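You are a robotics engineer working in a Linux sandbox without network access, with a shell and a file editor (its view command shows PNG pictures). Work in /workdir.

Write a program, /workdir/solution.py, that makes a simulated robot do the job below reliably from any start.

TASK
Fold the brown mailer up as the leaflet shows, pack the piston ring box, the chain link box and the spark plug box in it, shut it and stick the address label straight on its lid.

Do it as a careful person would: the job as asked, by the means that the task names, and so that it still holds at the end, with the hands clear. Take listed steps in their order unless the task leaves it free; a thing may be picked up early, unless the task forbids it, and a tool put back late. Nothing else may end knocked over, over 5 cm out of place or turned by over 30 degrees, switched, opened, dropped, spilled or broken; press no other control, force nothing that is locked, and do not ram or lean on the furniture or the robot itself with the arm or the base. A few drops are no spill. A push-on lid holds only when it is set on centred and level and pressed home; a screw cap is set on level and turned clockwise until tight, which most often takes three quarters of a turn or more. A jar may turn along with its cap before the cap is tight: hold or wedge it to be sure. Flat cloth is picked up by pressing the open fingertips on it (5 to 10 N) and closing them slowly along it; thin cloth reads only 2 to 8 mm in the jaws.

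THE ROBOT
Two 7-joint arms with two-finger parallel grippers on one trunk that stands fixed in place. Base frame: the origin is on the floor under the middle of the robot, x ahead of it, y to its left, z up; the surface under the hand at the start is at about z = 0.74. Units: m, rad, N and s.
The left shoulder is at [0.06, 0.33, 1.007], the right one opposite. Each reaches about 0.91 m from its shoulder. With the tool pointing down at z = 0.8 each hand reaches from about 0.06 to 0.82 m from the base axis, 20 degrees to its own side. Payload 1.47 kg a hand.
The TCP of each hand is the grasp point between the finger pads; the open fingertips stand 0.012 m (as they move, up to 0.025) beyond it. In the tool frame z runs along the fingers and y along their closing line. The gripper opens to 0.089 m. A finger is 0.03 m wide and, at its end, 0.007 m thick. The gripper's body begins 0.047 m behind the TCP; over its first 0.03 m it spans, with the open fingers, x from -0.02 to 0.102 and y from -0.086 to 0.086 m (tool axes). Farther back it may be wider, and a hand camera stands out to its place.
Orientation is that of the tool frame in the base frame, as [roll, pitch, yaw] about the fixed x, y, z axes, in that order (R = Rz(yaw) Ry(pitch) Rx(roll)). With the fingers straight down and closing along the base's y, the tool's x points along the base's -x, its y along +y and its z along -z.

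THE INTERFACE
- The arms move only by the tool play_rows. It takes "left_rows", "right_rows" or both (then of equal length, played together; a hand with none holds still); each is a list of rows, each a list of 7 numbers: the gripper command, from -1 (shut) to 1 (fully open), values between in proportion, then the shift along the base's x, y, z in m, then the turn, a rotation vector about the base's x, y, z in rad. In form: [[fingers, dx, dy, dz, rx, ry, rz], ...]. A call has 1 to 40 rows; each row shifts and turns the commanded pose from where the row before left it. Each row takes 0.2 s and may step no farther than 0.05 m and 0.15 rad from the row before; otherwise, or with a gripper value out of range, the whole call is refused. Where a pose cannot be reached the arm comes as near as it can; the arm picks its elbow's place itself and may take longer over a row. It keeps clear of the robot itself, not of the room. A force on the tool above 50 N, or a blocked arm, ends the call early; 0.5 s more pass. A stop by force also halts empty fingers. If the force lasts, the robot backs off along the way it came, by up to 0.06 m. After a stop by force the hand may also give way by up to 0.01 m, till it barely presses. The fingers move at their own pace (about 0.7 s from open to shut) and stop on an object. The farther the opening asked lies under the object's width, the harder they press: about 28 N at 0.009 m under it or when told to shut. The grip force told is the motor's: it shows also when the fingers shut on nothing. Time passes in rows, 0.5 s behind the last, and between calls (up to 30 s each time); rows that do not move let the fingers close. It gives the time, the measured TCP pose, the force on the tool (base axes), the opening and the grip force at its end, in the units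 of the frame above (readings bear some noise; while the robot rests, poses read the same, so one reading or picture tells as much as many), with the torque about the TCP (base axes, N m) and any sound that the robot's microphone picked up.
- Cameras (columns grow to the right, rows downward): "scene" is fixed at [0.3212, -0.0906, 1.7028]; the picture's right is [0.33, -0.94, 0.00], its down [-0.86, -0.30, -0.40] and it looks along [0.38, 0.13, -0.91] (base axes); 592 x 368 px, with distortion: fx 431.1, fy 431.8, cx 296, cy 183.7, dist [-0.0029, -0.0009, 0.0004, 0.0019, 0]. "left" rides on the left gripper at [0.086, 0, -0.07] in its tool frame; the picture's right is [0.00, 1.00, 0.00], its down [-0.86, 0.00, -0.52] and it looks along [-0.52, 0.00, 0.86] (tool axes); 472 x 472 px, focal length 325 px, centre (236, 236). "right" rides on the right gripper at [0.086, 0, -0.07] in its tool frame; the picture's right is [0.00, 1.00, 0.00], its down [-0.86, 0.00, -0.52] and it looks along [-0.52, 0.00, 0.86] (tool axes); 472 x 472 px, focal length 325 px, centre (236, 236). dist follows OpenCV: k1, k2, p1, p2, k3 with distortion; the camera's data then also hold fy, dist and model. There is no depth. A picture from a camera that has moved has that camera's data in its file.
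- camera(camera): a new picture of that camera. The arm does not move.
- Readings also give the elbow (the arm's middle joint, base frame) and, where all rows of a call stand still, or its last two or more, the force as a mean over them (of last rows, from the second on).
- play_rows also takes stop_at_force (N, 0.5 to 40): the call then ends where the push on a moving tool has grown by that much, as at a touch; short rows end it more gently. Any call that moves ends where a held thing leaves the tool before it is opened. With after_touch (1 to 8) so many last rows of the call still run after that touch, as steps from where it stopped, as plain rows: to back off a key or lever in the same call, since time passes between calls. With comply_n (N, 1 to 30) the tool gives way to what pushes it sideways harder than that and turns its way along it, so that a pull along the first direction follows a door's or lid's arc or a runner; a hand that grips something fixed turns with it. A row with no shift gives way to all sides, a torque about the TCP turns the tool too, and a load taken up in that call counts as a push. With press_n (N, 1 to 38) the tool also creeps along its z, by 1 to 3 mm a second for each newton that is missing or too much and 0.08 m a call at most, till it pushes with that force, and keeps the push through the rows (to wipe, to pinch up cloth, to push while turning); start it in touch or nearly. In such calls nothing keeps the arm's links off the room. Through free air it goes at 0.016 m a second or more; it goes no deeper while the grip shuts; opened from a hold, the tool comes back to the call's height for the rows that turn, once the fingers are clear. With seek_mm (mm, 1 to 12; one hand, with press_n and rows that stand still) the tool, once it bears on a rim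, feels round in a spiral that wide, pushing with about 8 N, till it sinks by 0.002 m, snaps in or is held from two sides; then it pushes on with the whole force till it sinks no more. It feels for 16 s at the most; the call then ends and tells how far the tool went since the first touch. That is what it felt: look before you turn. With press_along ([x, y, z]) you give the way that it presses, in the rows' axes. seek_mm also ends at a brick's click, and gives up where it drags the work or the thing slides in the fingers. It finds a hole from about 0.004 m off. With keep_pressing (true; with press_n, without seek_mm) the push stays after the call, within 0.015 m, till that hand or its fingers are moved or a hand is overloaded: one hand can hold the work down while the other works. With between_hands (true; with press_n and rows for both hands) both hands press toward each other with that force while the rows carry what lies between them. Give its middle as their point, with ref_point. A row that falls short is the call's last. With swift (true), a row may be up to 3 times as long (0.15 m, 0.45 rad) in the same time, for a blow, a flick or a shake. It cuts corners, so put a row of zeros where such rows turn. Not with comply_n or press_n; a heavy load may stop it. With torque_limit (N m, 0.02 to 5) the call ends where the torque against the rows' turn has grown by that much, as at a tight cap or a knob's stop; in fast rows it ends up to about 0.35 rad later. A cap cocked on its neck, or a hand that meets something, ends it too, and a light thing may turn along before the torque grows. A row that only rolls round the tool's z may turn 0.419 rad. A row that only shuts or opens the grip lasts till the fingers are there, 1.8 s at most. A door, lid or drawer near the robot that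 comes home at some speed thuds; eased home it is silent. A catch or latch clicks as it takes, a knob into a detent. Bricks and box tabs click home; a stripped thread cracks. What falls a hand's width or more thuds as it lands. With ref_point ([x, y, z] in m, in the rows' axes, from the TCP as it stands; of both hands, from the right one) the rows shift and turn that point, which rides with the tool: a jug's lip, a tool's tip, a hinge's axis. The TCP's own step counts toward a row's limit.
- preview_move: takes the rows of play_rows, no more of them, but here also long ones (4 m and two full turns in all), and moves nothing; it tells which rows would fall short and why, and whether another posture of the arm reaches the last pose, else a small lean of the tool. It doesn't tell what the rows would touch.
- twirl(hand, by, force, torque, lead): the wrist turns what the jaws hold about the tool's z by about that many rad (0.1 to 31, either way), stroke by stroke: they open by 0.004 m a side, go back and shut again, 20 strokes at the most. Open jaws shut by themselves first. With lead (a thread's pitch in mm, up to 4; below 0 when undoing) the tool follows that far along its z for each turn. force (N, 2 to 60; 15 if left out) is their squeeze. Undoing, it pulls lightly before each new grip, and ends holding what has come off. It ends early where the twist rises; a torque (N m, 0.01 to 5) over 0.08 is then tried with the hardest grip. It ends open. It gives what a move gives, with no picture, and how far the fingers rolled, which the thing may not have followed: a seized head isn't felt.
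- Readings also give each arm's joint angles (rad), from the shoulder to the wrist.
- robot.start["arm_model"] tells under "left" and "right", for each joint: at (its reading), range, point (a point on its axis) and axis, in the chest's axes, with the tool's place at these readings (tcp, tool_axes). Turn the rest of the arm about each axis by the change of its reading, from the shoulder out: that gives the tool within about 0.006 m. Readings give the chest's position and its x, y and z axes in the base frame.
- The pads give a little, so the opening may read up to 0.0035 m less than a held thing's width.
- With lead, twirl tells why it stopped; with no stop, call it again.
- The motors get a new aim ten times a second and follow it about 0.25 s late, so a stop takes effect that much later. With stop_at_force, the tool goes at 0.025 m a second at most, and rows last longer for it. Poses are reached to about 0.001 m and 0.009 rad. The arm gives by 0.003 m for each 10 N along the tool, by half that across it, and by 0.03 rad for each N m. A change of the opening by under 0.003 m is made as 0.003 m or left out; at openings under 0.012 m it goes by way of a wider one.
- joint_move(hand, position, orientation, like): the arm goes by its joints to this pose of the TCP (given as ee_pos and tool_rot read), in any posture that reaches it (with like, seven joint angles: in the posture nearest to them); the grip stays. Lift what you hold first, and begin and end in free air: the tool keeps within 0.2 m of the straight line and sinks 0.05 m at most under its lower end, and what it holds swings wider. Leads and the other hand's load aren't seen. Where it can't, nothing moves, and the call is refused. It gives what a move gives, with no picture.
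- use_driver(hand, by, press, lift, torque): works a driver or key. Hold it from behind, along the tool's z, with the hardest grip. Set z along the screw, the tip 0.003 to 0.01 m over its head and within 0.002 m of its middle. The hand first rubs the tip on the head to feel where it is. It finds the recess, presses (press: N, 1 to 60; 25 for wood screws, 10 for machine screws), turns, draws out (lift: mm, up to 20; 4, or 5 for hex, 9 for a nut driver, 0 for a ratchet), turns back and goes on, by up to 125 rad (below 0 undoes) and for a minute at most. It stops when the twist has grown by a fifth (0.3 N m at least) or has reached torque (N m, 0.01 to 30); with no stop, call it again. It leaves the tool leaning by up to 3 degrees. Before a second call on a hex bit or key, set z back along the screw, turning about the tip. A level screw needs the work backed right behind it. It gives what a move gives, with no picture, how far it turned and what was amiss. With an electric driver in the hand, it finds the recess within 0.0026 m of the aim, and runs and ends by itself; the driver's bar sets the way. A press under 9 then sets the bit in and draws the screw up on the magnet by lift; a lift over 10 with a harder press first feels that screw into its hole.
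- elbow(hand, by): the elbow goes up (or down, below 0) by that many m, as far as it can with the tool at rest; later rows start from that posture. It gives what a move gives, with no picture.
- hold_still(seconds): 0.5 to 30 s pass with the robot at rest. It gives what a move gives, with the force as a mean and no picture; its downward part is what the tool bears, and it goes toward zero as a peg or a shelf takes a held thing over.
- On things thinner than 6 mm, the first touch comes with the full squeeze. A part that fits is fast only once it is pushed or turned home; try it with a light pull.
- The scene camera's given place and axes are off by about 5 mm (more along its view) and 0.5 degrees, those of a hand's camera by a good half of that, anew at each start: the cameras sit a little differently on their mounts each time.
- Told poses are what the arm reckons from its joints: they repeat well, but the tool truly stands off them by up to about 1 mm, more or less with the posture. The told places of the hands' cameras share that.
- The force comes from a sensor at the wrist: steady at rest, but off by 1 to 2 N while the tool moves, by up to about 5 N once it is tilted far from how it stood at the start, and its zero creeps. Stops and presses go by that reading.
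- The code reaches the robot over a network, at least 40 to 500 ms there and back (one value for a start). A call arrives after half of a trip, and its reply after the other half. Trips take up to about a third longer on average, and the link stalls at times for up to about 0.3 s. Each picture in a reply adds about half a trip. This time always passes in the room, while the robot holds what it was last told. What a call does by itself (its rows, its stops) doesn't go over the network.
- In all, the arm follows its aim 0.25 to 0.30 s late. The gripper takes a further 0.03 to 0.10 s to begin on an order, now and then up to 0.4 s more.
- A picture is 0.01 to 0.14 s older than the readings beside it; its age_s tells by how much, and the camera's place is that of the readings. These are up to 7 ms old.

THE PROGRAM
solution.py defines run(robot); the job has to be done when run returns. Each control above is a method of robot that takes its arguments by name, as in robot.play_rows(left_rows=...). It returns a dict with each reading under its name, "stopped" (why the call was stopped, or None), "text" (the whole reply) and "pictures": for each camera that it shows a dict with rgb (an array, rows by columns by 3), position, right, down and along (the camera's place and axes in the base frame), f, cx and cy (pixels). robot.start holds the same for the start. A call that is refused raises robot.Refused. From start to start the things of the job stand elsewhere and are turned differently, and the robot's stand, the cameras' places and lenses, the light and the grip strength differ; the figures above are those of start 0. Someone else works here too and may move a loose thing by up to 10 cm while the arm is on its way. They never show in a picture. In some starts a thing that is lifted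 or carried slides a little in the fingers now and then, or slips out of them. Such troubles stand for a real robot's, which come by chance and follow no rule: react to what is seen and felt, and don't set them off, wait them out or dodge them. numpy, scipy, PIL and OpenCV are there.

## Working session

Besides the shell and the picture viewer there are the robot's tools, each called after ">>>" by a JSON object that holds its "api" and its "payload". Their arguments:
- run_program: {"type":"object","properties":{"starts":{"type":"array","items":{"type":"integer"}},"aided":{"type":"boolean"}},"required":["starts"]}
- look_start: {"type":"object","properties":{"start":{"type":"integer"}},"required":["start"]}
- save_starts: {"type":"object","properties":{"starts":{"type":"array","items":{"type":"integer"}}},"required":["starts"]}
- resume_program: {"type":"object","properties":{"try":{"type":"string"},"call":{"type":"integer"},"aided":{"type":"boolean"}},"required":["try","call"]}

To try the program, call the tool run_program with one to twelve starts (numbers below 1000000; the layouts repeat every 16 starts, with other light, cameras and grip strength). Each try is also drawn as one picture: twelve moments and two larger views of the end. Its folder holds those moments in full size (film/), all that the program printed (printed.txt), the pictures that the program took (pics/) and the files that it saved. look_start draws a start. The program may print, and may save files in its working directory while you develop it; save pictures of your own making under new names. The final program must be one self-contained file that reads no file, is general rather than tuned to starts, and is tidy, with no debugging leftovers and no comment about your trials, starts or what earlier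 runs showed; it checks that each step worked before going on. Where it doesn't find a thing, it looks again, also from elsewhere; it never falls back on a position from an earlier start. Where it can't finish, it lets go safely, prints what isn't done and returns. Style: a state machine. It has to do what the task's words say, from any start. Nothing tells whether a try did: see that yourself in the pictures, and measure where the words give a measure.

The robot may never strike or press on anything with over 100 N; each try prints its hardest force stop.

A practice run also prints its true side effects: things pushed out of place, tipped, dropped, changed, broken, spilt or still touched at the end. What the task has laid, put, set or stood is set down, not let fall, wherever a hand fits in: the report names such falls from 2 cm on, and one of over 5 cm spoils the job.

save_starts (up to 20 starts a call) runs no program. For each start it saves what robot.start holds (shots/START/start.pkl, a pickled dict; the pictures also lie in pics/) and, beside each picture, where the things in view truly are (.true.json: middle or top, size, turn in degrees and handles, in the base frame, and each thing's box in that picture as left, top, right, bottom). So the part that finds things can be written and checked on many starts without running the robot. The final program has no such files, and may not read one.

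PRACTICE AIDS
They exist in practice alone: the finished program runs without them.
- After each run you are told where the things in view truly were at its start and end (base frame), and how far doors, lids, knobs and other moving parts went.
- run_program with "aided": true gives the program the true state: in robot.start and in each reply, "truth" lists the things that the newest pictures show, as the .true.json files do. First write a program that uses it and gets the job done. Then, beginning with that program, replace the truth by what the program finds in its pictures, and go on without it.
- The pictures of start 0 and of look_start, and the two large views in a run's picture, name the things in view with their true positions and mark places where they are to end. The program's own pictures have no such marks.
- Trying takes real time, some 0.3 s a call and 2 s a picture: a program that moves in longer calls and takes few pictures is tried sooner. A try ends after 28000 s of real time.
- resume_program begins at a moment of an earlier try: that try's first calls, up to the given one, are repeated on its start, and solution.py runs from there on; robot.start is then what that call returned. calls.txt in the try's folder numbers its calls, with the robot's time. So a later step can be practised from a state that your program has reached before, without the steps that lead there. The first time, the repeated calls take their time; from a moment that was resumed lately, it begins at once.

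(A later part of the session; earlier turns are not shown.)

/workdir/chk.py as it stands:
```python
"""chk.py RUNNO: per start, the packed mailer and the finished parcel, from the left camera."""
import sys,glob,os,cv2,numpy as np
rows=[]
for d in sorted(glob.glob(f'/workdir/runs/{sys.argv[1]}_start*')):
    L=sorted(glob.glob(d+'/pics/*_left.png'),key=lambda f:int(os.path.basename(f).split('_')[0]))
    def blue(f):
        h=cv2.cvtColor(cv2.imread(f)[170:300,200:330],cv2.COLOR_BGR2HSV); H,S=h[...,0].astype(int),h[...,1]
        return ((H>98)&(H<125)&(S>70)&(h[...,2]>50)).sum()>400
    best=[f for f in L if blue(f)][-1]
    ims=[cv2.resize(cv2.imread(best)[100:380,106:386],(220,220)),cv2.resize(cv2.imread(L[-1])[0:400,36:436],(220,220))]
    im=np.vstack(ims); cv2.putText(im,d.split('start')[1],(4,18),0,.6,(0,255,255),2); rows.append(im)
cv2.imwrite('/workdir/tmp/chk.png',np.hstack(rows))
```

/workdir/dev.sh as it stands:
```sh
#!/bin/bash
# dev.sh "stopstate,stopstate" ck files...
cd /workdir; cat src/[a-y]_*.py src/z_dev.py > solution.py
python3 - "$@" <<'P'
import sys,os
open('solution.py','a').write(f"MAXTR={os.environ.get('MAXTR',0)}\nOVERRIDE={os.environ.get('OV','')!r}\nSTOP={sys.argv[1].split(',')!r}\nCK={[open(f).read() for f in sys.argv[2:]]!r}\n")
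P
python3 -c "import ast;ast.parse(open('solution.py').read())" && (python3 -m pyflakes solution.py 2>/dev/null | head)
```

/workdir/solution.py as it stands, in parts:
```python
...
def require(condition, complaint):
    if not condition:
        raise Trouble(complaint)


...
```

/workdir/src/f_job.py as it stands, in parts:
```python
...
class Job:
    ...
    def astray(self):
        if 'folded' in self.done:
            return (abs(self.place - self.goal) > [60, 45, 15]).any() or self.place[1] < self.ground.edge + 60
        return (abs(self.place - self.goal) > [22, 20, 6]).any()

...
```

View /workdir/tmp/p208.png

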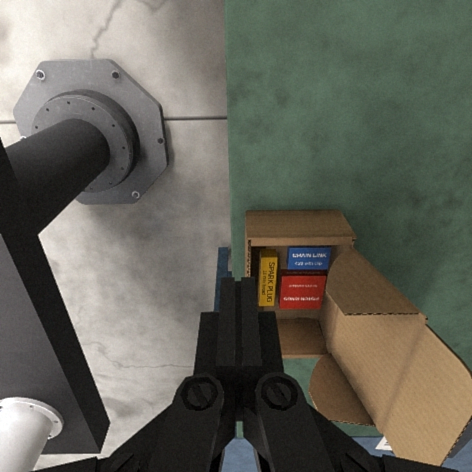

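>>> {"api": "run_program", "payload": {"starts": [143,212,213,214,215]}}

```text
start 143: the program ran to its end; ended at 1553 s after 664 calls; force stops 0; side effects: none; picture: runs/129_start143/film.png
truly, at the start (base frame, m): brown mailer middle [0.562, 0.033, 0.741], turned -107.0 degrees; piston ring box middle [0.671, 0.363, 0.748], turned 52.0 degrees; brown mailer inside top [0.565, 0.032, 0.743], turned -107.0 degrees; chain link box middle [0.773, 0.255, 0.748], turned -103.0 degrees; spark plug box middle [0.773, 0.358, 0.75], turned 93.0 degrees; address label middle [0.693, -0.323, 0.815], turned -97.0 degrees; brown mailer right inner wall middle [0.505, -0.15, 0.741], turned to 0.0 degrees (shut 90.0, open 0.0); brown mailer right wall top middle [0.515, -0.117, 0.741], turned to 0.0 degrees (shut 90.0, open 0.0); brown mailer right front ear middle [0.449, -0.049, 0.741], turned to -0.0 degrees (shut 90.0, open 0.0); brown mailer right outer wall middle [0.526, -0.084, 0.741], turned to -0.0 degrees (shut 90.0, open 0.0); new cylinder barrel middle [0.54, 0.478, 0.778], turned -90.0 degrees; brown mailer right back ear middle [0.609, -0.098, 0.741], turned to 0.0 degrees (shut 90.0, open 0.0); brown mailer front wall middle [0.48, 0.058, 0.741], turned to 0.0 degrees (shut 90.0, open 0.0); brown mailer back wall middle [0.644, 0.008, 0.741], turned to -0.0 degrees (shut 90.0, open 0.0); brown mailer left front ear middle [0.514, 0.164, 0.741], turned to -0.0 degrees (shut 90.0, open 0.0); brown mailer right lid wing middle [0.694, -0.115, 0.741], turned to 0.0 degrees (shut 90.0, open 0.0)
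truly, at the end (base frame, m): brown mailer middle [0.516, -0.007, 0.741], turned -89.0 degrees; address label middle [0.513, -0.028, 0.804], turned -90.0 degrees; brown mailer right wall top middle [0.518, -0.095, 0.805], turned to 77.0 degrees (shut 90.0, open 0.0); brown mailer left wall top middle [0.515, 0.08, 0.805], turned to 76.5 degrees (shut 90.0, open 0.0); brown mailer right lid wing middle [0.519, -0.085, 0.779], turned to 95.4 degrees (shut 90.0, open 0.0); brown mailer left lid wing middle [0.516, 0.071, 0.779], turned to 94.3 degrees (shut 90.0, open 0.0); brown mailer right outer wall middle [0.518, -0.098, 0.773], turned to 89.7 degrees (shut 90.0, open 0.0); brown mailer left outer wall middle [0.515, 0.084, 0.773], turned to 89.7 degrees (shut 90.0, open 0.0); brown mailer right inner wall middle [0.518, -0.091, 0.775], turned to 102.2 degrees (shut 90.0, open 0.0); brown mailer left inner wall middle [0.515, 0.077, 0.775], turned to 102.6 degrees (shut 90.0, open 0.0); brown mailer lid middle [0.517, -0.007, 0.802], turned to 91.5 degrees (shut 90.0, open 0.0); brown mailer back wall middle [0.57, -0.006, 0.773], turned to 91.0 degrees (shut 90.0, open 0.0); brown mailer front wall middle [0.462, -0.008, 0.773], turned to 89.3 degrees (shut 90.0, open 0.0); brown mailer tuck flap middle [0.465, -0.008, 0.772], turned to 88.1 degrees (shut 90.0, open 0.0); label feeder middle [0.736, -0.327, 0.777], turned -99.0 degrees; new cylinder barrel middle [0.54, 0.478, 0.778], turned -90.0 degrees
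truly, parts that move: brown mailer right inner wall turns from 90 (shut) to 0 (open) degrees: 0 at the start, 0 to 154.5 on the way, 102.2 at the end; brown mailer right wall top turns from 90 (shut) to 0 (open) degrees: 0 at the start, 0 to 81.2 on the way, 77 at the end; brown mailer right front ear turns from 90 (shut) to 0 (open) degrees: -0 at the start, -28.1 to 152.8 on the way, 89.5 at the end; brown mailer right outer wall turns from 90 (shut) to 0 (open) degrees: -0 at the start, -0.1 to 90.5 on the way, 89.7 at the end; brown mailer right back ear turns from 90 (shut) to 0 (open) degrees: 0 at the start, -53.6 to 151 on the way, 89.5 at the end; brown mailer front wall turns from 90 (shut) to 0 (open) degrees: 0 at the start, -3.1 to 147.2 on the way, 89.3 at the end; brown mailer back wall turns from 90 (shut) to 0 (open) degrees: -0 at the start, -0 to 153.7 on the way, 91 at the end; brown mailer left front ear turns from 90 (shut) to 0 (open) degrees: -0 at the start, -28.1 to 152.1 on the way, 89.5 at the end
pack: a box has slipped out of the jaws

start 212: the program ran to its end; ended at 1400 s after 621 calls; force stops 0; side effects: none; picture: runs/129_start212/film.png
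truly, at the start (base frame, m): brown mailer middle [0.493, 0.032, 0.741], turned -105.0 degrees; piston ring box middle [0.447, 0.277, 0.748], turned 59.0 degrees; brown mailer inside top [0.496, 0.031, 0.743], turned -105.0 degrees; chain link box middle [0.565, 0.304, 0.748], turned -15.0 degrees; spark plug box middle [0.659, 0.267, 0.75], turned -49.0 degrees; address label middle [0.555, -0.32, 0.815], turned -98.0 degrees; brown mailer right inner wall middle [0.444, -0.153, 0.741], turned to 0.0 degrees (shut 90.0, open 0.0); brown mailer left front ear middle [0.439, 0.161, 0.741], turned to -0.0 degrees (shut 90.0, open 0.0); brown mailer right wall top middle [0.453, -0.12, 0.741], turned to 0.0 degrees (shut 90.0, open 0.0); brown mailer right outer wall middle [0.462, -0.086, 0.741], turned to -0.0 degrees (shut 90.0, open 0.0); brown mailer right front ear middle [0.383, -0.054, 0.741], turned to -0.0 degrees (shut 90.0, open 0.0); brown mailer left wall top middle [0.532, 0.185, 0.741], turned to 0.0 degrees (shut 90.0, open 0.0); brown mailer left inner wall middle [0.541, 0.218, 0.741], turned to 0.0 degrees (shut 90.0, open 0.0); brown mailer right back ear middle [0.546, -0.096, 0.741], turned to 0.0 degrees (shut 90.0, open 0.0); brown mailer left outer wall middle [0.523, 0.151, 0.741], turned to -0.0 degrees (shut 90.0, open 0.0); brown mailer front wall middle [0.41, 0.054, 0.741], turned to 0.0 degrees (shut 90.0, open 0.0)
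truly, at the end (base frame, m): brown mailer middle [0.525, 0.039, 0.741], turned -90.0 degrees; address label middle [0.524, 0.019, 0.804], turned -91.0 degrees; brown mailer right wall top middle [0.525, -0.049, 0.805], turned to 78.4 degrees (shut 90.0, open 0.0); brown mailer left wall top middle [0.525, 0.126, 0.805], turned to 80.6 degrees (shut 90.0, open 0.0); brown mailer right lid wing middle [0.527, -0.039, 0.779], turned to 95.6 degrees (shut 90.0, open 0.0); brown mailer left lid wing middle [0.527, 0.116, 0.779], turned to 94.1 degrees (shut 90.0, open 0.0); brown mailer right outer wall middle [0.525, -0.052, 0.773], turned to 89.7 degrees (shut 90.0, open 0.0); brown mailer left outer wall middle [0.525, 0.13, 0.773], turned to 89.6 degrees (shut 90.0, open 0.0); brown mailer right inner wall middle [0.525, -0.045, 0.775], turned to 100.8 degrees (shut 90.0, open 0.0); brown mailer left inner wall middle [0.525, 0.123, 0.775], turned to 98.6 degrees (shut 90.0, open 0.0); brown mailer lid middle [0.526, 0.039, 0.802], turned to 91.5 degrees (shut 90.0, open 0.0); brown mailer back wall middle [0.579, 0.039, 0.773], turned to 91.0 degrees (shut 90.0, open 0.0); brown mailer front wall middle [0.471, 0.039, 0.773], turned to 89.4 degrees (shut 90.0, open 0.0); brown mailer tuck flap middle [0.474, 0.039, 0.772], turned to 88.1 degrees (shut 90.0, open 0.0); label feeder middle [0.602, -0.327, 0.777], turned -98.0 degrees; new cylinder barrel middle [0.44, 0.478, 0.778], turned -90.0 degrees
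truly, parts that move: brown mailer right inner wall turns from 90 (shut) to 0 (open) degrees: 0 at the start, 0 to 154.5 on the way, 100.8 at the end; brown mailer left front ear turns from 90 (shut) to 0 (open) degrees: -0 at the start, -27.9 to 154.3 on the way, 89.5 at the end; brown mailer right wall top turns from 90 (shut) to 0 (open) degrees: 0 at the start, 0 to 82 on the way, 78.4 at the end; brown mailer right outer wall turns from 90 (shut) to 0 (open) degrees: -0 at the start, -0.1 to 90.5 on the way, 89.7 at the end; brown mailer right front ear turns from 90 (shut) to 0 (open) degrees: -0 at the start, -27.9 to 150.4 on the way, 89.5 at the end; brown mailer left wall top turns from 90 (shut) to 0 (open) degrees: 0 at the start, -0.2 to 84.8 on the way, 80.6 at the end; brown mailer left inner wall turns from 90 (shut) to 0 (open) degrees: 0 at the start, 0 to 154.6 on the way, 98.6 at the end; brown mailer right back ear turns from 90 (shut) to 0 (open) degrees: 0 at the start, -60.7 to 151.8 on the way, 89.5 at the end

start 213: the program ran to its end; ended at 1639 s after 697 calls; force stops 0; side effects: none; picture: runs/129_start213/film.png
truly, at the start (base frame, m): brown mailer middle [0.454, -0.033, 0.741], turned -110.0 degrees; piston ring box middle [0.74, 0.177, 0.748], turned -54.0 degrees; brown mailer inside top [0.458, -0.034, 0.743], turned -110.0 degrees; chain link box middle [0.598, 0.235, 0.748], turned -109.0 degrees; spark plug box middle [0.447, 0.219, 0.75], turned -153.0 degrees; address label middle [0.577, -0.332, 0.815], turned -113.0 degrees; new cylinder barrel middle [0.44, 0.428, 0.778], turned -90.0 degrees; brown mailer right wall top middle [0.401, -0.181, 0.741], turned to 0.0 degrees (shut 90.0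, open 0.0); brown mailer right inner wall middle [0.39, -0.213, 0.741], turned to 0.0 degrees (shut 90.0, open 0.0); brown mailer right outer wall middle [0.413, -0.148, 0.741], turned to -0.0 degrees (shut 90.0, open 0.0); brown mailer right back ear middle [0.496, -0.166, 0.741], turned to 0.0 degrees (shut 90.0, open 0.0); brown mailer right front ear middle [0.338, -0.109, 0.741], turned to -0.0 degrees (shut 90.0, open 0.0); brown mailer left inner wall middle [0.519, 0.147, 0.741], turned to 0.0 degrees (shut 90.0, open 0.0); new cylinder head middle [0.567, 0.428, 0.766], turned -90.0 degrees; brown mailer left wall top middle [0.507, 0.115, 0.741], turned to 0.0 degrees (shut 90.0, open 0.0); brown mailer right lid wing middle [0.58, -0.187, 0.741], turned to 0.0 degrees (shut 90.0, open 0.0)
truly, at the end (base frame, m): brown mailer middle [0.525, 0.022, 0.741], turned -90.0 degrees; address label middle [0.522, 0.003, 0.804], turned -90.0 degrees; brown mailer right wall top middle [0.524, -0.066, 0.805], turned to 75.2 degrees (shut 90.0, open 0.0); brown mailer left wall top middle [0.525, 0.11, 0.805], turned to 80.2 degrees (shut 90.0, open 0.0); brown mailer right lid wing middle [0.526, -0.056, 0.779], turned to 95.1 degrees (shut 90.0, open 0.0); brown mailer left lid wing middle [0.526, 0.099, 0.779], turned to 96.0 degrees (shut 90.0, open 0.0); brown mailer right outer wall middle [0.524, -0.069, 0.773], turned to 89.7 degrees (shut 90.0, open 0.0); brown mailer left outer wall middle [0.525, 0.113, 0.773], turned to 89.6 degrees (shut 90.0, open 0.0); brown mailer right inner wall middle [0.524, -0.062, 0.775], turned to 103.9 degrees (shut 90.0, open 0.0); brown mailer left inner wall middle [0.525, 0.106, 0.775], turned to 99.1 degrees (shut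 90.0, open 0.0); brown mailer lid middle [0.525, 0.022, 0.802], turned to 91.5 degrees (shut 90.0, open 0.0); brown mailer back wall middle [0.578, 0.022, 0.773], turned to 91.0 degrees (shut 90.0, open 0.0); brown mailer front wall middle [0.47, 0.022, 0.773], turned to 89.4 degrees (shut 90.0, open 0.0); brown mailer tuck flap middle [0.473, 0.022, 0.772], turned to 88.1 degrees (shut 90.0, open 0.0); label feeder middle [0.621, -0.351, 0.777], turned -112.0 degrees; new cylinder barrel middle [0.44, 0.428, 0.778], turned -90.0 degrees
truly, parts that move: brown mailer right wall top turns from 90 (shut) to 0 (open) degrees: 0 at the start, -0.8 to 81.2 on the way, 75.2 at the end; brown mailer right inner wall turns from 90 (shut) to 0 (open) degrees: 0 at the start, 0 to 154.6 on the way, 103.9 at the end; brown mailer right outer wall turns from 90 (shut) to 0 (open) degrees: -0 at the start, -0.1 to 90.5 on the way, 89.7 at the end; brown mailer right back ear turns from 90 (shut) to 0 (open) degrees: 0 at the start, -59.1 to 149.9 on the way, 89.5 at the end; brown mailer right front ear turns from 90 (shut) to 0 (open) degrees: -0 at the start, -28.8 to 152.9 on the way, 89.5 at the end; brown mailer left inner wall turns from 90 (shut) to 0 (open) degrees: 0 at the start, 0 to 154.6 on the way, 99.1 at the end; brown mailer left wall top turns from 90 (shut) to 0 (open) degrees: 0 at the start, -0.2 to 84.8 on the way, 80.2 at the end; brown mailer right lid wing turns from 90 (shut) to 0 (open) degrees: 0 at the start, -0.9 to 160.4 on the way, 95.1 at the end
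lock_side: the tabs have not clicked into the slots

start 214: the program ran to its end; ended at 1427 s after 645 calls; force stops 0; side effects: none; picture: runs/129_start214/film.png
truly, at the start (base frame, m): brown mailer middle [0.583, -0.064, 0.741], turned -56.0 degrees; piston ring box middle [0.78, 0.23, 0.748], turned 53.0 degrees; brown mailer inside top [0.586, -0.062, 0.743], turned -56.0 degrees; chain link box middle [0.65, 0.246, 0.748], turned 176.0 degrees; spark plug box middle [0.55, 0.237, 0.75], turned -31.0 degrees; address label middle [0.746, -0.374, 0.815], turned -63.0 degrees; brown mailer front wall middle [0.512, -0.112, 0.741], turned to 0.0 degrees (shut 90.0, open 0.0); brown mailer left front ear middle [0.451, -0.019, 0.741], turned to -0.0 degrees (shut 90.0, open 0.0); brown mailer right front ear middle [0.575, -0.203, 0.741], turned to -0.0 degrees (shut 90.0, open 0.0); brown mailer left outer wall middle [0.515, 0.038, 0.741], turned to -0.0 degrees (shut 90.0, open 0.0); brown mailer right outer wall middle [0.651, -0.166, 0.741], turned to -0.0 degrees (shut 90.0, open 0.0); brown mailer left wall top middle [0.495, 0.067, 0.741], turned to 0.0 degrees (shut 90.0, open 0.0); brown mailer right wall top middle [0.671, -0.195, 0.741], turned to 0.0 degrees (shut 90.0, open 0.0); brown mailer left inner wall middle [0.476, 0.095, 0.741], turned to 0.0 degrees (shut 90.0, open 0.0); brown mailer back wall middle [0.654, -0.016, 0.741], turned to -0.0 degrees (shut 90.0, open 0.0); new cylinder barrel middle [0.54, 0.428, 0.778], turned -90.0 degrees
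truly, at the end (base frame, m): brown mailer middle [0.518, -0.008, 0.741], turned -92.0 degrees; address label middle [0.514, -0.028, 0.804], turned -93.0 degrees; brown mailer right wall top middle [0.515, -0.096, 0.805], turned to 75.5 degrees (shut 90.0, open 0.0); brown mailer left wall top middle [0.522, 0.08, 0.805], turned to 77.3 degrees (shut 90.0, open 0.0); brown mailer left lid wing middle [0.523, 0.07, 0.779], turned to 93.1 degrees (shut 90.0, open 0.0); brown mailer right lid wing middle [0.516, -0.085, 0.779], turned to 95.8 degrees (shut 90.0, open 0.0); brown mailer left outer wall middle [0.522, 0.083, 0.773], turned to 89.7 degrees (shut 90.0, open 0.0); brown mailer right outer wall middle [0.515, -0.099, 0.773], turned to 89.7 degrees (shut 90.0, open 0.0); brown mailer right inner wall middle [0.515, -0.092, 0.775], turned to 103.7 degrees (shut 90.0, open 0.0); brown mailer left inner wall middle [0.522, 0.076, 0.775], turned to 101.9 degrees (shut 90.0, open 0.0); brown mailer lid middle [0.519, -0.008, 0.802], turned to 91.5 degrees (shut 90.0, open 0.0); brown mailer back wall middle [0.572, -0.01, 0.773], turned to 91.0 degrees (shut 90.0, open 0.0); brown mailer front wall middle [0.464, -0.006, 0.773], turned to 89.4 degrees (shut 90.0, open 0.0); brown mailer tuck flap middle [0.467, -0.006, 0.772], turned to 88.1 degrees (shut 90.0, open 0.0); new cylinder barrel middle [0.54, 0.428, 0.778], turned -90.0 degrees; new cylinder head middle [0.667, 0.428, 0.766], turned -90.0 degrees
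truly, parts that move: brown mailer front wall turns from 90 (shut) to 0 (open) degrees: 0 at the start, -3.1 to 149.3 on the way, 89.4 at the end; brown mailer left front ear turns from 90 (shut) to 0 (open) degrees: -0 at the start, -37.7 to 151.4 on the way, 89.5 at the end; brown mailer right front ear turns from 90 (shut) to 0 (open) degrees: -0 at the start, -37.7 to 152 on the way, 89.5 at the end; brown mailer left outer wall turns from 90 (shut) to 0 (open) degrees: -0 at the start, -0 to 90.5 on the way, 89.7 at the end; brown mailer right outer wall turns from 90 (shut) to 0 (open) degrees: -0 at the start, -0.1 to 90.5 on the way, 89.7 at the end; brown mailer left wall top turns from 90 (shut) to 0 (open) degrees: 0 at the start, 0 to 82 on the way, 77.3 at the end; brown mailer right wall top turns from 90 (shut) to 0 (open) degrees: 0 at the start, -0.8 to 81.1 on the way, 75.5 at the end; brown mailer left inner wall turns from 90 (shut) to 0 (open) degrees: 0 at the start, 0 to 154.6 on the way, 101.9 at the end

start 215: the program ran to its end; ended at 1683 s after 788 calls; force stops 0; side effects: none; picture: runs/129_start215/film.png
truly, at the start (base frame, m): brown mailer middle [0.565, 0.049, 0.741], turned -79.0 degrees; piston ring box middle [0.747, 0.393, 0.748], turned 114.0 degrees; brown mailer inside top [0.569, 0.05, 0.743], turned -79.0 degrees; chain link box middle [0.714, 0.302, 0.748], turned -113.0 degrees; spark plug box middle [0.537, 0.347, 0.75], turned -12.0 degrees; address label middle [0.692, -0.225, 0.815], turned -80.0 degrees; brown mailer right front ear middle [0.505, -0.077, 0.741], turned to -0.0 degrees (shut 90.0, open 0.0); brown mailer front wall middle [0.482, 0.032, 0.741], turned to 0.0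 degrees (shut 90.0, open 0.0); brown mailer right outer wall middle [0.59, -0.071, 0.741], turned to -0.0 degrees (shut 90.0, open 0.0); brown mailer right wall top middle [0.596, -0.105, 0.741], turned to 0.0 degrees (shut 90.0, open 0.0); brown mailer right inner wall middle [0.603, -0.139, 0.741], turned to 0.0 degrees (shut 90.0, open 0.0); new cylinder barrel middle [0.49, 0.578, 0.778], turned -90.0 degrees; new camshaft middle [0.48, 0.726, 0.768], turned -90.0 degrees; brown mailer left front ear middle [0.461, 0.141, 0.741], turned to -0.0 degrees (shut 90.0, open 0.0); brown mailer right back ear middle [0.67, -0.043, 0.741], turned to 0.0 degrees (shut 90.0, open 0.0); brown mailer back wall middle [0.649, 0.066, 0.741], turned to -0.0 degrees (shut 90.0, open 0.0)
truly, at the end (base frame, m): brown mailer middle [0.524, -0.002, 0.741], turned -90.0 degrees; address label middle [0.521, -0.022, 0.804], turned -92.0 degrees; brown mailer left wall top middle [0.524, 0.085, 0.805], turned to 79.7 degrees (shut 90.0, open 0.0); brown mailer right wall top middle [0.524, -0.09, 0.805], turned to 81.4 degrees (shut 90.0, open 0.0); brown mailer left lid wing middle [0.525, 0.076, 0.779], turned to 94.1 degrees (shut 90.0, open 0.0); brown mailer right lid wing middle [0.525, -0.079, 0.779], turned to 95.6 degrees (shut 90.0, open 0.0); brown mailer left outer wall middle [0.524, 0.089, 0.773], turned to 89.6 degrees (shut 90.0, open 0.0); brown mailer right outer wall middle [0.524, -0.093, 0.773], turned to 89.6 degrees (shut 90.0, open 0.0); brown mailer left inner wall middle [0.524, 0.082, 0.775], turned to 99.6 degrees (shut 90.0, open 0.0); brown mailer right inner wall middle [0.524, -0.086, 0.775], turned to 97.9 degrees (shut 90.0, open 0.0); brown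 mailer lid middle [0.524, -0.002, 0.802], turned to 91.5 degrees (shut 90.0, open 0.0); brown mailer back wall middle [0.577, -0.002, 0.773], turned to 91.0 degrees (shut 90.0, open 0.0); brown mailer front wall middle [0.469, -0.002, 0.773], turned to 89.4 degrees (shut 90.0, open 0.0); brown mailer tuck flap middle [0.472, -0.002, 0.772], turned to 88.1 degrees (shut 90.0, open 0.0); label feeder middle [0.74, -0.217, 0.777], turned -80.0 degrees
truly, parts that move: brown mailer right front ear turns from 90 (shut) to 0 (open) degrees: -0 at the start, -33.2 to 154.6 on the way, 89.5 at the end; brown mailer front wall turns from 90 (shut) to 0 (open) degrees: 0 at the start, -3.4 to 148.3 on the way, 89.4 at the end; brown mailer right outer wall turns from 90 (shut) to 0 (open) degrees: -0 at the start, -0.1 to 90.5 on the way, 89.6 at the end; brown mailer right wall top turns from 90 (shut) to 0 (open) degrees: 0 at the start, -0.8 to 85 on the way, 81.4 at the end; brown mailer right inner wall turns from 90 (shut) to 0 (open) degrees: 0 at the start, -0.1 to 154.6 on the way, 97.9 at the end; brown mailer left front ear turns from 90 (shut) to 0 (open) degrees: -0 at the start, -33.2 to 152.5 on the way, 89.5 at the end; brown mailer right back ear turns from 90 (shut) to 0 (open) degrees: 0 at the start, -54.8 to 151.7 on the way, 89.5 at the end; brown mailer back wall turns from 90 (shut) to 0 (open) degrees: -0 at the start, -0 to 154.1 on the way, 91 at the end
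pack: the mailer was moved
pack: the mailer was moved
pack: the mailer was moved
pack: the mailer was moved
pack: the mailer was moved
```

```bash
cd /workdir && cat src/h_pack.py && python3 chk.py 129
```

```text
    # Packing

    def next_box(self):
        return next(name for name in PACKING if name not in self.done)

    def is_inside(self, name):
        """Whether the hands' cameras, from their home spots, see the box in the mailer."""
        colour, size = BOXES[name]
        floor = to_world(self.place, grid(np.arange(-78, 79, 2), np.arange(-48, 49, 2), size[2]).reshape(-1, 3))
        return max(self.view(hand).share(floor, colour) for hand in SIDES) * 4 * len(floor) > 0.3 * size[0] * size[1]

    def tick_off(self, name):
        """Takes the left hand out of the mailer and makes sure that the box has stayed behind."""
        x, y = self.arms.pose[LEFT][:2]
        self.arms.go(LEFT, [x, y, CARRY, 0, 0, -90], [-200, -10, 130, 0, 0, -90], step=25)
        self.review()
        require(self.is_inside(name), f'the {name} is not in the mailer')
        self.done.add(name)
        self.boxes.pop(name)

    def pack(self):
        """Carries the next box in over the left wall; one that lies awkwardly is first put where it can be taken."""
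        arms, name = self.arms, self.next_box()
        spot, width = PACKING[name]

        def at(x, clearance):
            return np.array([x, spot[1], grip[2] + clearance, 0, 0, -90])

        self.pick(name, 80 if ('parked', name) in self.done else 30)
        _, held, grip = self.carried
        if held != width or norm(grip[3:5]) > 1:
            self.done.add(('parked', name))
            self.park()
            return 'pack'
        arms.work_at(self.place)
        start = arms.pose[LEFT]
        arms.go(LEFT, at_height(start, CARRY), step=20)
        require(self.still_carried(), 'a box has slipped out of the jaws')
        arms.go(LEFT, np.r_[min(start[0], -250), start[1], CARRY, start[3:]], at(-250, 79))
        self.home(RIGHT)
        self.look(RIGHT)
        require(not self.astray(), 'the mailer was moved')
        require(self.still_carried(), 'a box has slipped out of the jaws')
        arms.go(LEFT, at(-250, 79), at(width / 2 - 66, 79), step=20, still=1)
        arms.go(LEFT, at(width / 2 - 66, 42), at(spot[0], 36), step=12, still=1)
        self.set_down(at(spot[0], CARD))
        self.tick_off(name)
        return self.next_step()

    def look_inside(self, name):
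        """The place of a box that lies flat in the mailer, with its turn from how it is to lie; or None."""
        (colour, size), width = BOXES[name], PACKING[name][1]
        self.arms.go(LEFT, [0, 10, 125, 0, 0, -90], gap=WIDE_OPEN, still=1)
        place = self.see(LEFT, colour, block(size, CARD), self.place, 70, ['card'], CARD + size[2] / 2)
        if place is None:
            return None
        turn = wrap(place[2] - self.place[2] - 90 * (size[0] != width), 90 if size[0] == size[1] else 180)
        return np.r_[to_local(self.place, place[:2]), turn]

    def reseat(self):
        """Takes up a box that has slipped into the mailer and sets it on its spot, if the open hand fits round it."""
        arms, name = self.arms, self.next_box()
        spot, width = PACKING[name]
        for _ in range(3):
            place = self.look_inside(name)
            if place is None or abs(place[2]) > 30 or abs(place[0]) + width / 2 > 59:
                print(f'The {name} stays where it has fallen in the mailer.')
                break
            pose = np.r_[place[0], np.clip(place[1], -33, 22), CARD + 8 - drawn_back(width), 0, 0, place[2] - 90]
            arms.go(LEFT, at_height(pose, CARRY), gap=width + 8, still=2)
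            if not arms.go(LEFT, pose, step=5, stop_at_force=5) and abs(arms.grip(LEFT, width - 9) - width) < 4:
                grip = moved_pose(pose - np.r_[CARD * UP, 0, 0, 0], np.zeros(3), place)
                self.carried, goal = (name, width, grip), moved_pose(at_height(grip, pose[2]), (*spot, 0))
                arms.go(LEFT, at_height(pose, pose[2] + 25), at_height(goal, pose[2] + 25), step=10, still=1)
                self.set_down(goal)
                break
            arms.go(LEFT, at_height(pose, CARRY), gap=width + 8, step=10)
        self.tick_off(name)
        return self.next_step()
```

View /workdir/tmp/chk.png

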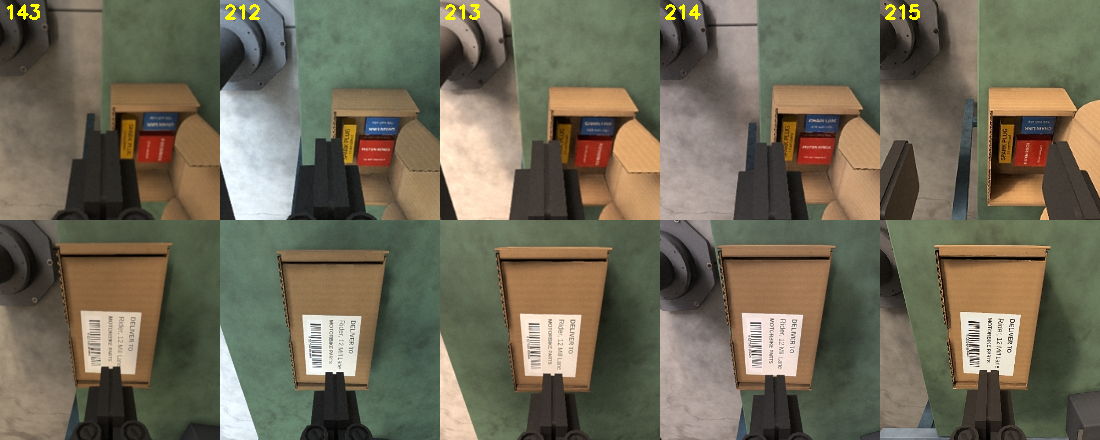

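```bash
cd /workdir && grep -n "astray\|self.goal" src/[a-y]*.py | cut -c1-170; sed -n '/def side_wall/,$p' src/g_fold.py
```

```text
src/f_job.py:71:        self.place = self.goal = self.label = self.ground = None
src/f_job.py:183:    def astray(self):
src/f_job.py:185:            return (abs(self.place - self.goal) > [60, 45, 15]).any() or self.place[1] < self.ground.edge + 60
src/f_job.py:186:        return (abs(self.place - self.goal) > [22, 20, 6]).any()
src/f_job.py:242:        self.goal = working_place(self.ground)
src/f_job.py:249:        stops = [self.place, *slide_route(self.ground, self.place, self.goal)]
src/f_job.py:254:                                     + placed(work, self.goal))
src/f_job.py:278:            if (abs(self.place - self.goal) < [10, 8, 2.5]).all():
src/f_job.py:280:            way = slide_route(self.ground, self.place, self.goal)[0] - self.place
src/g_fold.py:211:            self.goal[1] = max(self.goal[1], self.ground.edge + 78)
src/h_pack.py:42:        require(not self.astray(), 'the mailer was moved')
src/i_shut.py:24:        self.arms.work_at(self.goal)
src/i_shut.py:27:        self.place = self.goal.copy()
src/i_shut.py:124:        self.goal[1] = max(self.goal[1], 520)
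src/j_label.py:5:        arms, way = self.arms, to_local(self.place, self.goal[:2])
src/k_main.py:13:            return 'push_parcel' if (abs(self.place - self.goal) > [50, 25, 12]).any() else 'take_label'
src/k_main.py:16:        if self.astray():
    def side_wall(self):
        """Creases the inner wall, then lifts the outer one."""
        arms, side = self.arms, self.side

        def push(*spots, step):
            arms.go(side, *mirrored(side, *[[x + 15, 0, z, lean, 0, 180] for x, z, lean in spots]), step=step)

        self.hold_for_side()
        rest, standing = (max(self.folds.get((name, side), 0), 0) for name in ('inner', 'outer'))
        self.expect({('outer', side): 55, ('rim', side): 5, ('inner', side): 85})
        arms.go(side, *mirrored(side, [220, 0, 200, 0, 0, 180], [245, 0, 90, 0, 0, 180]), step=45)
        if rest < 15:
            reached = arms.pry(side, (side * 221, 0), (-side, 0), 90 + 90 * side, 63, 7, (rest, 20, 38, 55))
            push((229, arms.pose[side][2], 0), step=15)
            require(reached >= 38, 'the inner wall has slipped off the fingertip')
        if rest < 60:
            push((229, 1, 0), step=15)
            push((211, 1, 0), (206, 12, 0), (196, 24, 0), (175, 35, 0), (150, 40, 5), (125, 40, 10), (108, 36, 12),
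                 (100, 24, 10), (100, 14, 6), step=8)
            arms.wait(6)
            push((108, 36, 12), (150, 42, 10), (195, 42, 0), step=15)
        if standing < 10:
            arms.pry(side, (side * 161, 0), (-side, 0), 90 + 90 * side, 70, 7, (0, 15, 30, 46))
            push((172, arms.pose[side][2], 0), step=10)
        arms.pry(side, (side * 161, 0), (-side, 0), 90 + 90 * side, 70, 6, (np.clip(standing, 16, 32), 36, 54))
        push((120, 40, 5), (105, 42, 10), (91, 40, 15), step=8)
        arms.wait(4)
        push((125, 45, 10), (170, 45, 0), (170, 110, 0), step=15)
        self.home(side)
        self.look(side)
        require(self.folds['outer', side] > 30, 'the side wall does not stand')
        self.done.add(('side_wall', side))
        return self.next_step()

    def lock_side(self):
        """Rolls the inner wall over the ears between the open jaws, and presses its tabs into the slots."""
        arms, side = self.arms, self.side

        def go(*poses, **options):
            arms.go(side, *mirrored(side, *poses), **options)

        def inner_finger_at(x, z, gap, lean):
            return [x + gap / 2 * cos(lean) - drawn_back(gap) * sin(lean), 0,
                    z - gap / 2 * sin(lean) - drawn_back(gap) * cos(lean), lean, 0, 270 - 0.4 * lean]

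        def clicked():
            return arms.heard.count('click') >= self.clicks_before[side] + 2

        self.clicks_before.setdefault(side, arms.heard.count('click'))
        roll = [(135, 112, 62, 25), (110, 92, 62, 25), (76, 78, 60, 25), (58, 70, 48, 25), (56, 58, 42, 18),
                (59, 44, 36, 10), (62, 30, 32, 2), (63, 20, 30, 0)]
        self.hold_for_side()
        self.expect({('outer', side): 90, ('rim', side): 88, ('inner', side): 92})
        go([200, 0, 200, 0, 0, 270], step=45)
        go(inner_finger_at(*roll[0]), gaps=[62], still=1)
        idle = arms.force(side)
        go(*[inner_finger_at(*spot) for spot in roll[1:]], gaps=[spot[2] for spot in roll[1:]], step=7)
        go([86, 0, 20, 0, 0, 270], gaps=[13], step=2)
        go([87.5, 0, 20, 0, 0, 270], gap=0, still=5)
        require(5 < arms.opening(side) < 14, 'the side wall is not between the jaws')
        go([87.5, 0, 20, 0, 0, 270], gap=13, still=1)
        go([88, 7, 24, 0, -15, 270], [88, 12, 23, 0, -28, 270], step=6, swing=5.5)
        for outward in (8, 11, 9):
            go([90, 12, 23, 0, -28, 270], gap=12.5, still=3)
            for force in (2, 8, 14, 20, 24, 28):
                last = clicked()
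                miss = arms.force(side) - idle - [-side * outward, 0, force]
                arms.by(side, *np.clip(arms.give(side, arms.pose[side]) @ miss, -6, 6), step=3, still=2)
                if last:
                    break
            arms.go(side, np.r_[arms.measured(side)[:3], arms.pose[side][3:]], step=4)
            if clicked():
                break
            go([88, 12, 23, 0, -28, 270], gap=0, step=4, still=4)
        arms.grip(side, 15)
        go([89, 12, 24, 0, -28, 270], step=5)
        go([88, 12, 30, 0, -28, 270], gap=24, step=5, still=2)
        go([88, 0, 90, 0, -10, 270], step=20)
        require(clicked(), 'the tabs have not clicked into the slots')
        self.done.add(('lock_side', side))
        self.settle({('outer', side): 90, ('rim', side): 88, ('inner', side): 92, ('front ear', side): 90,
                     ('back ear', side): 90})
        if ('lock_side', -side) in self.done:
            self.done.add('folded')
            self.settle({'front': 89, 'back': 89})
            self.goal[1] = max(self.goal[1], self.ground.edge + 78)
        self.review()
        return self.next_step()
```

View /workdir/runs/129_start215/film.png

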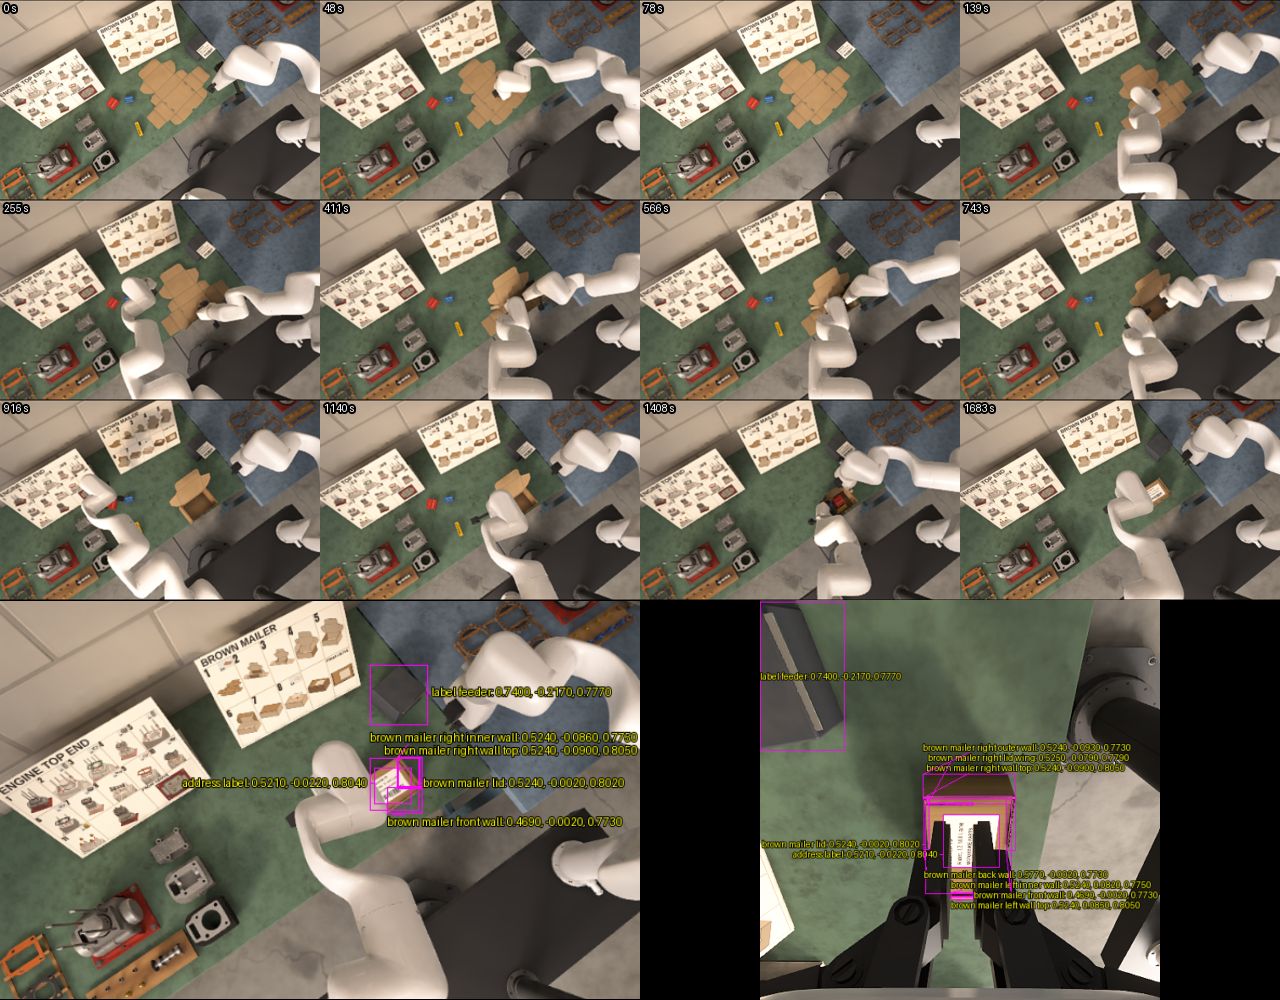

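```bash
cd /workdir && python3 - <<'P'
p='src/f_job.py'; s=open(p).read()
old="""    def astray(self):
        if 'folded' in self.done:
            return (abs(self.place - self.goal) > [60, 45, 15]).any() or self.place[1] < self.ground.edge + 60
        return (abs(self.place - self.goal) > [22, 20, 6]).any()
"""
new="""    def astray(self, slack=0):
        \"\"\"Whether the mailer is too far from its working place or, once folded, too near the table's edge.\"\"\"
        off = abs(self.place - self.goal) - slack
        if 'folded' in self.done:
            return (off > [60, 45, 15]).any() or self.place[1] + slack < self.ground.edge + 60
        return (off > [22, 20, 6]).any()
"""
assert old in s; open(p,'w').write(s.replace(old,new))
p='src/h_pack.py'; s=open(p).read()
s=s.replace("require(not self.astray(), 'the mailer was moved')","require(not self.astray(slack=5), 'the mailer was moved')"); open(p,'w').write(s)
P
MAXTR=4 ./dev.sh fold_wing
```

```text
(no output)
```

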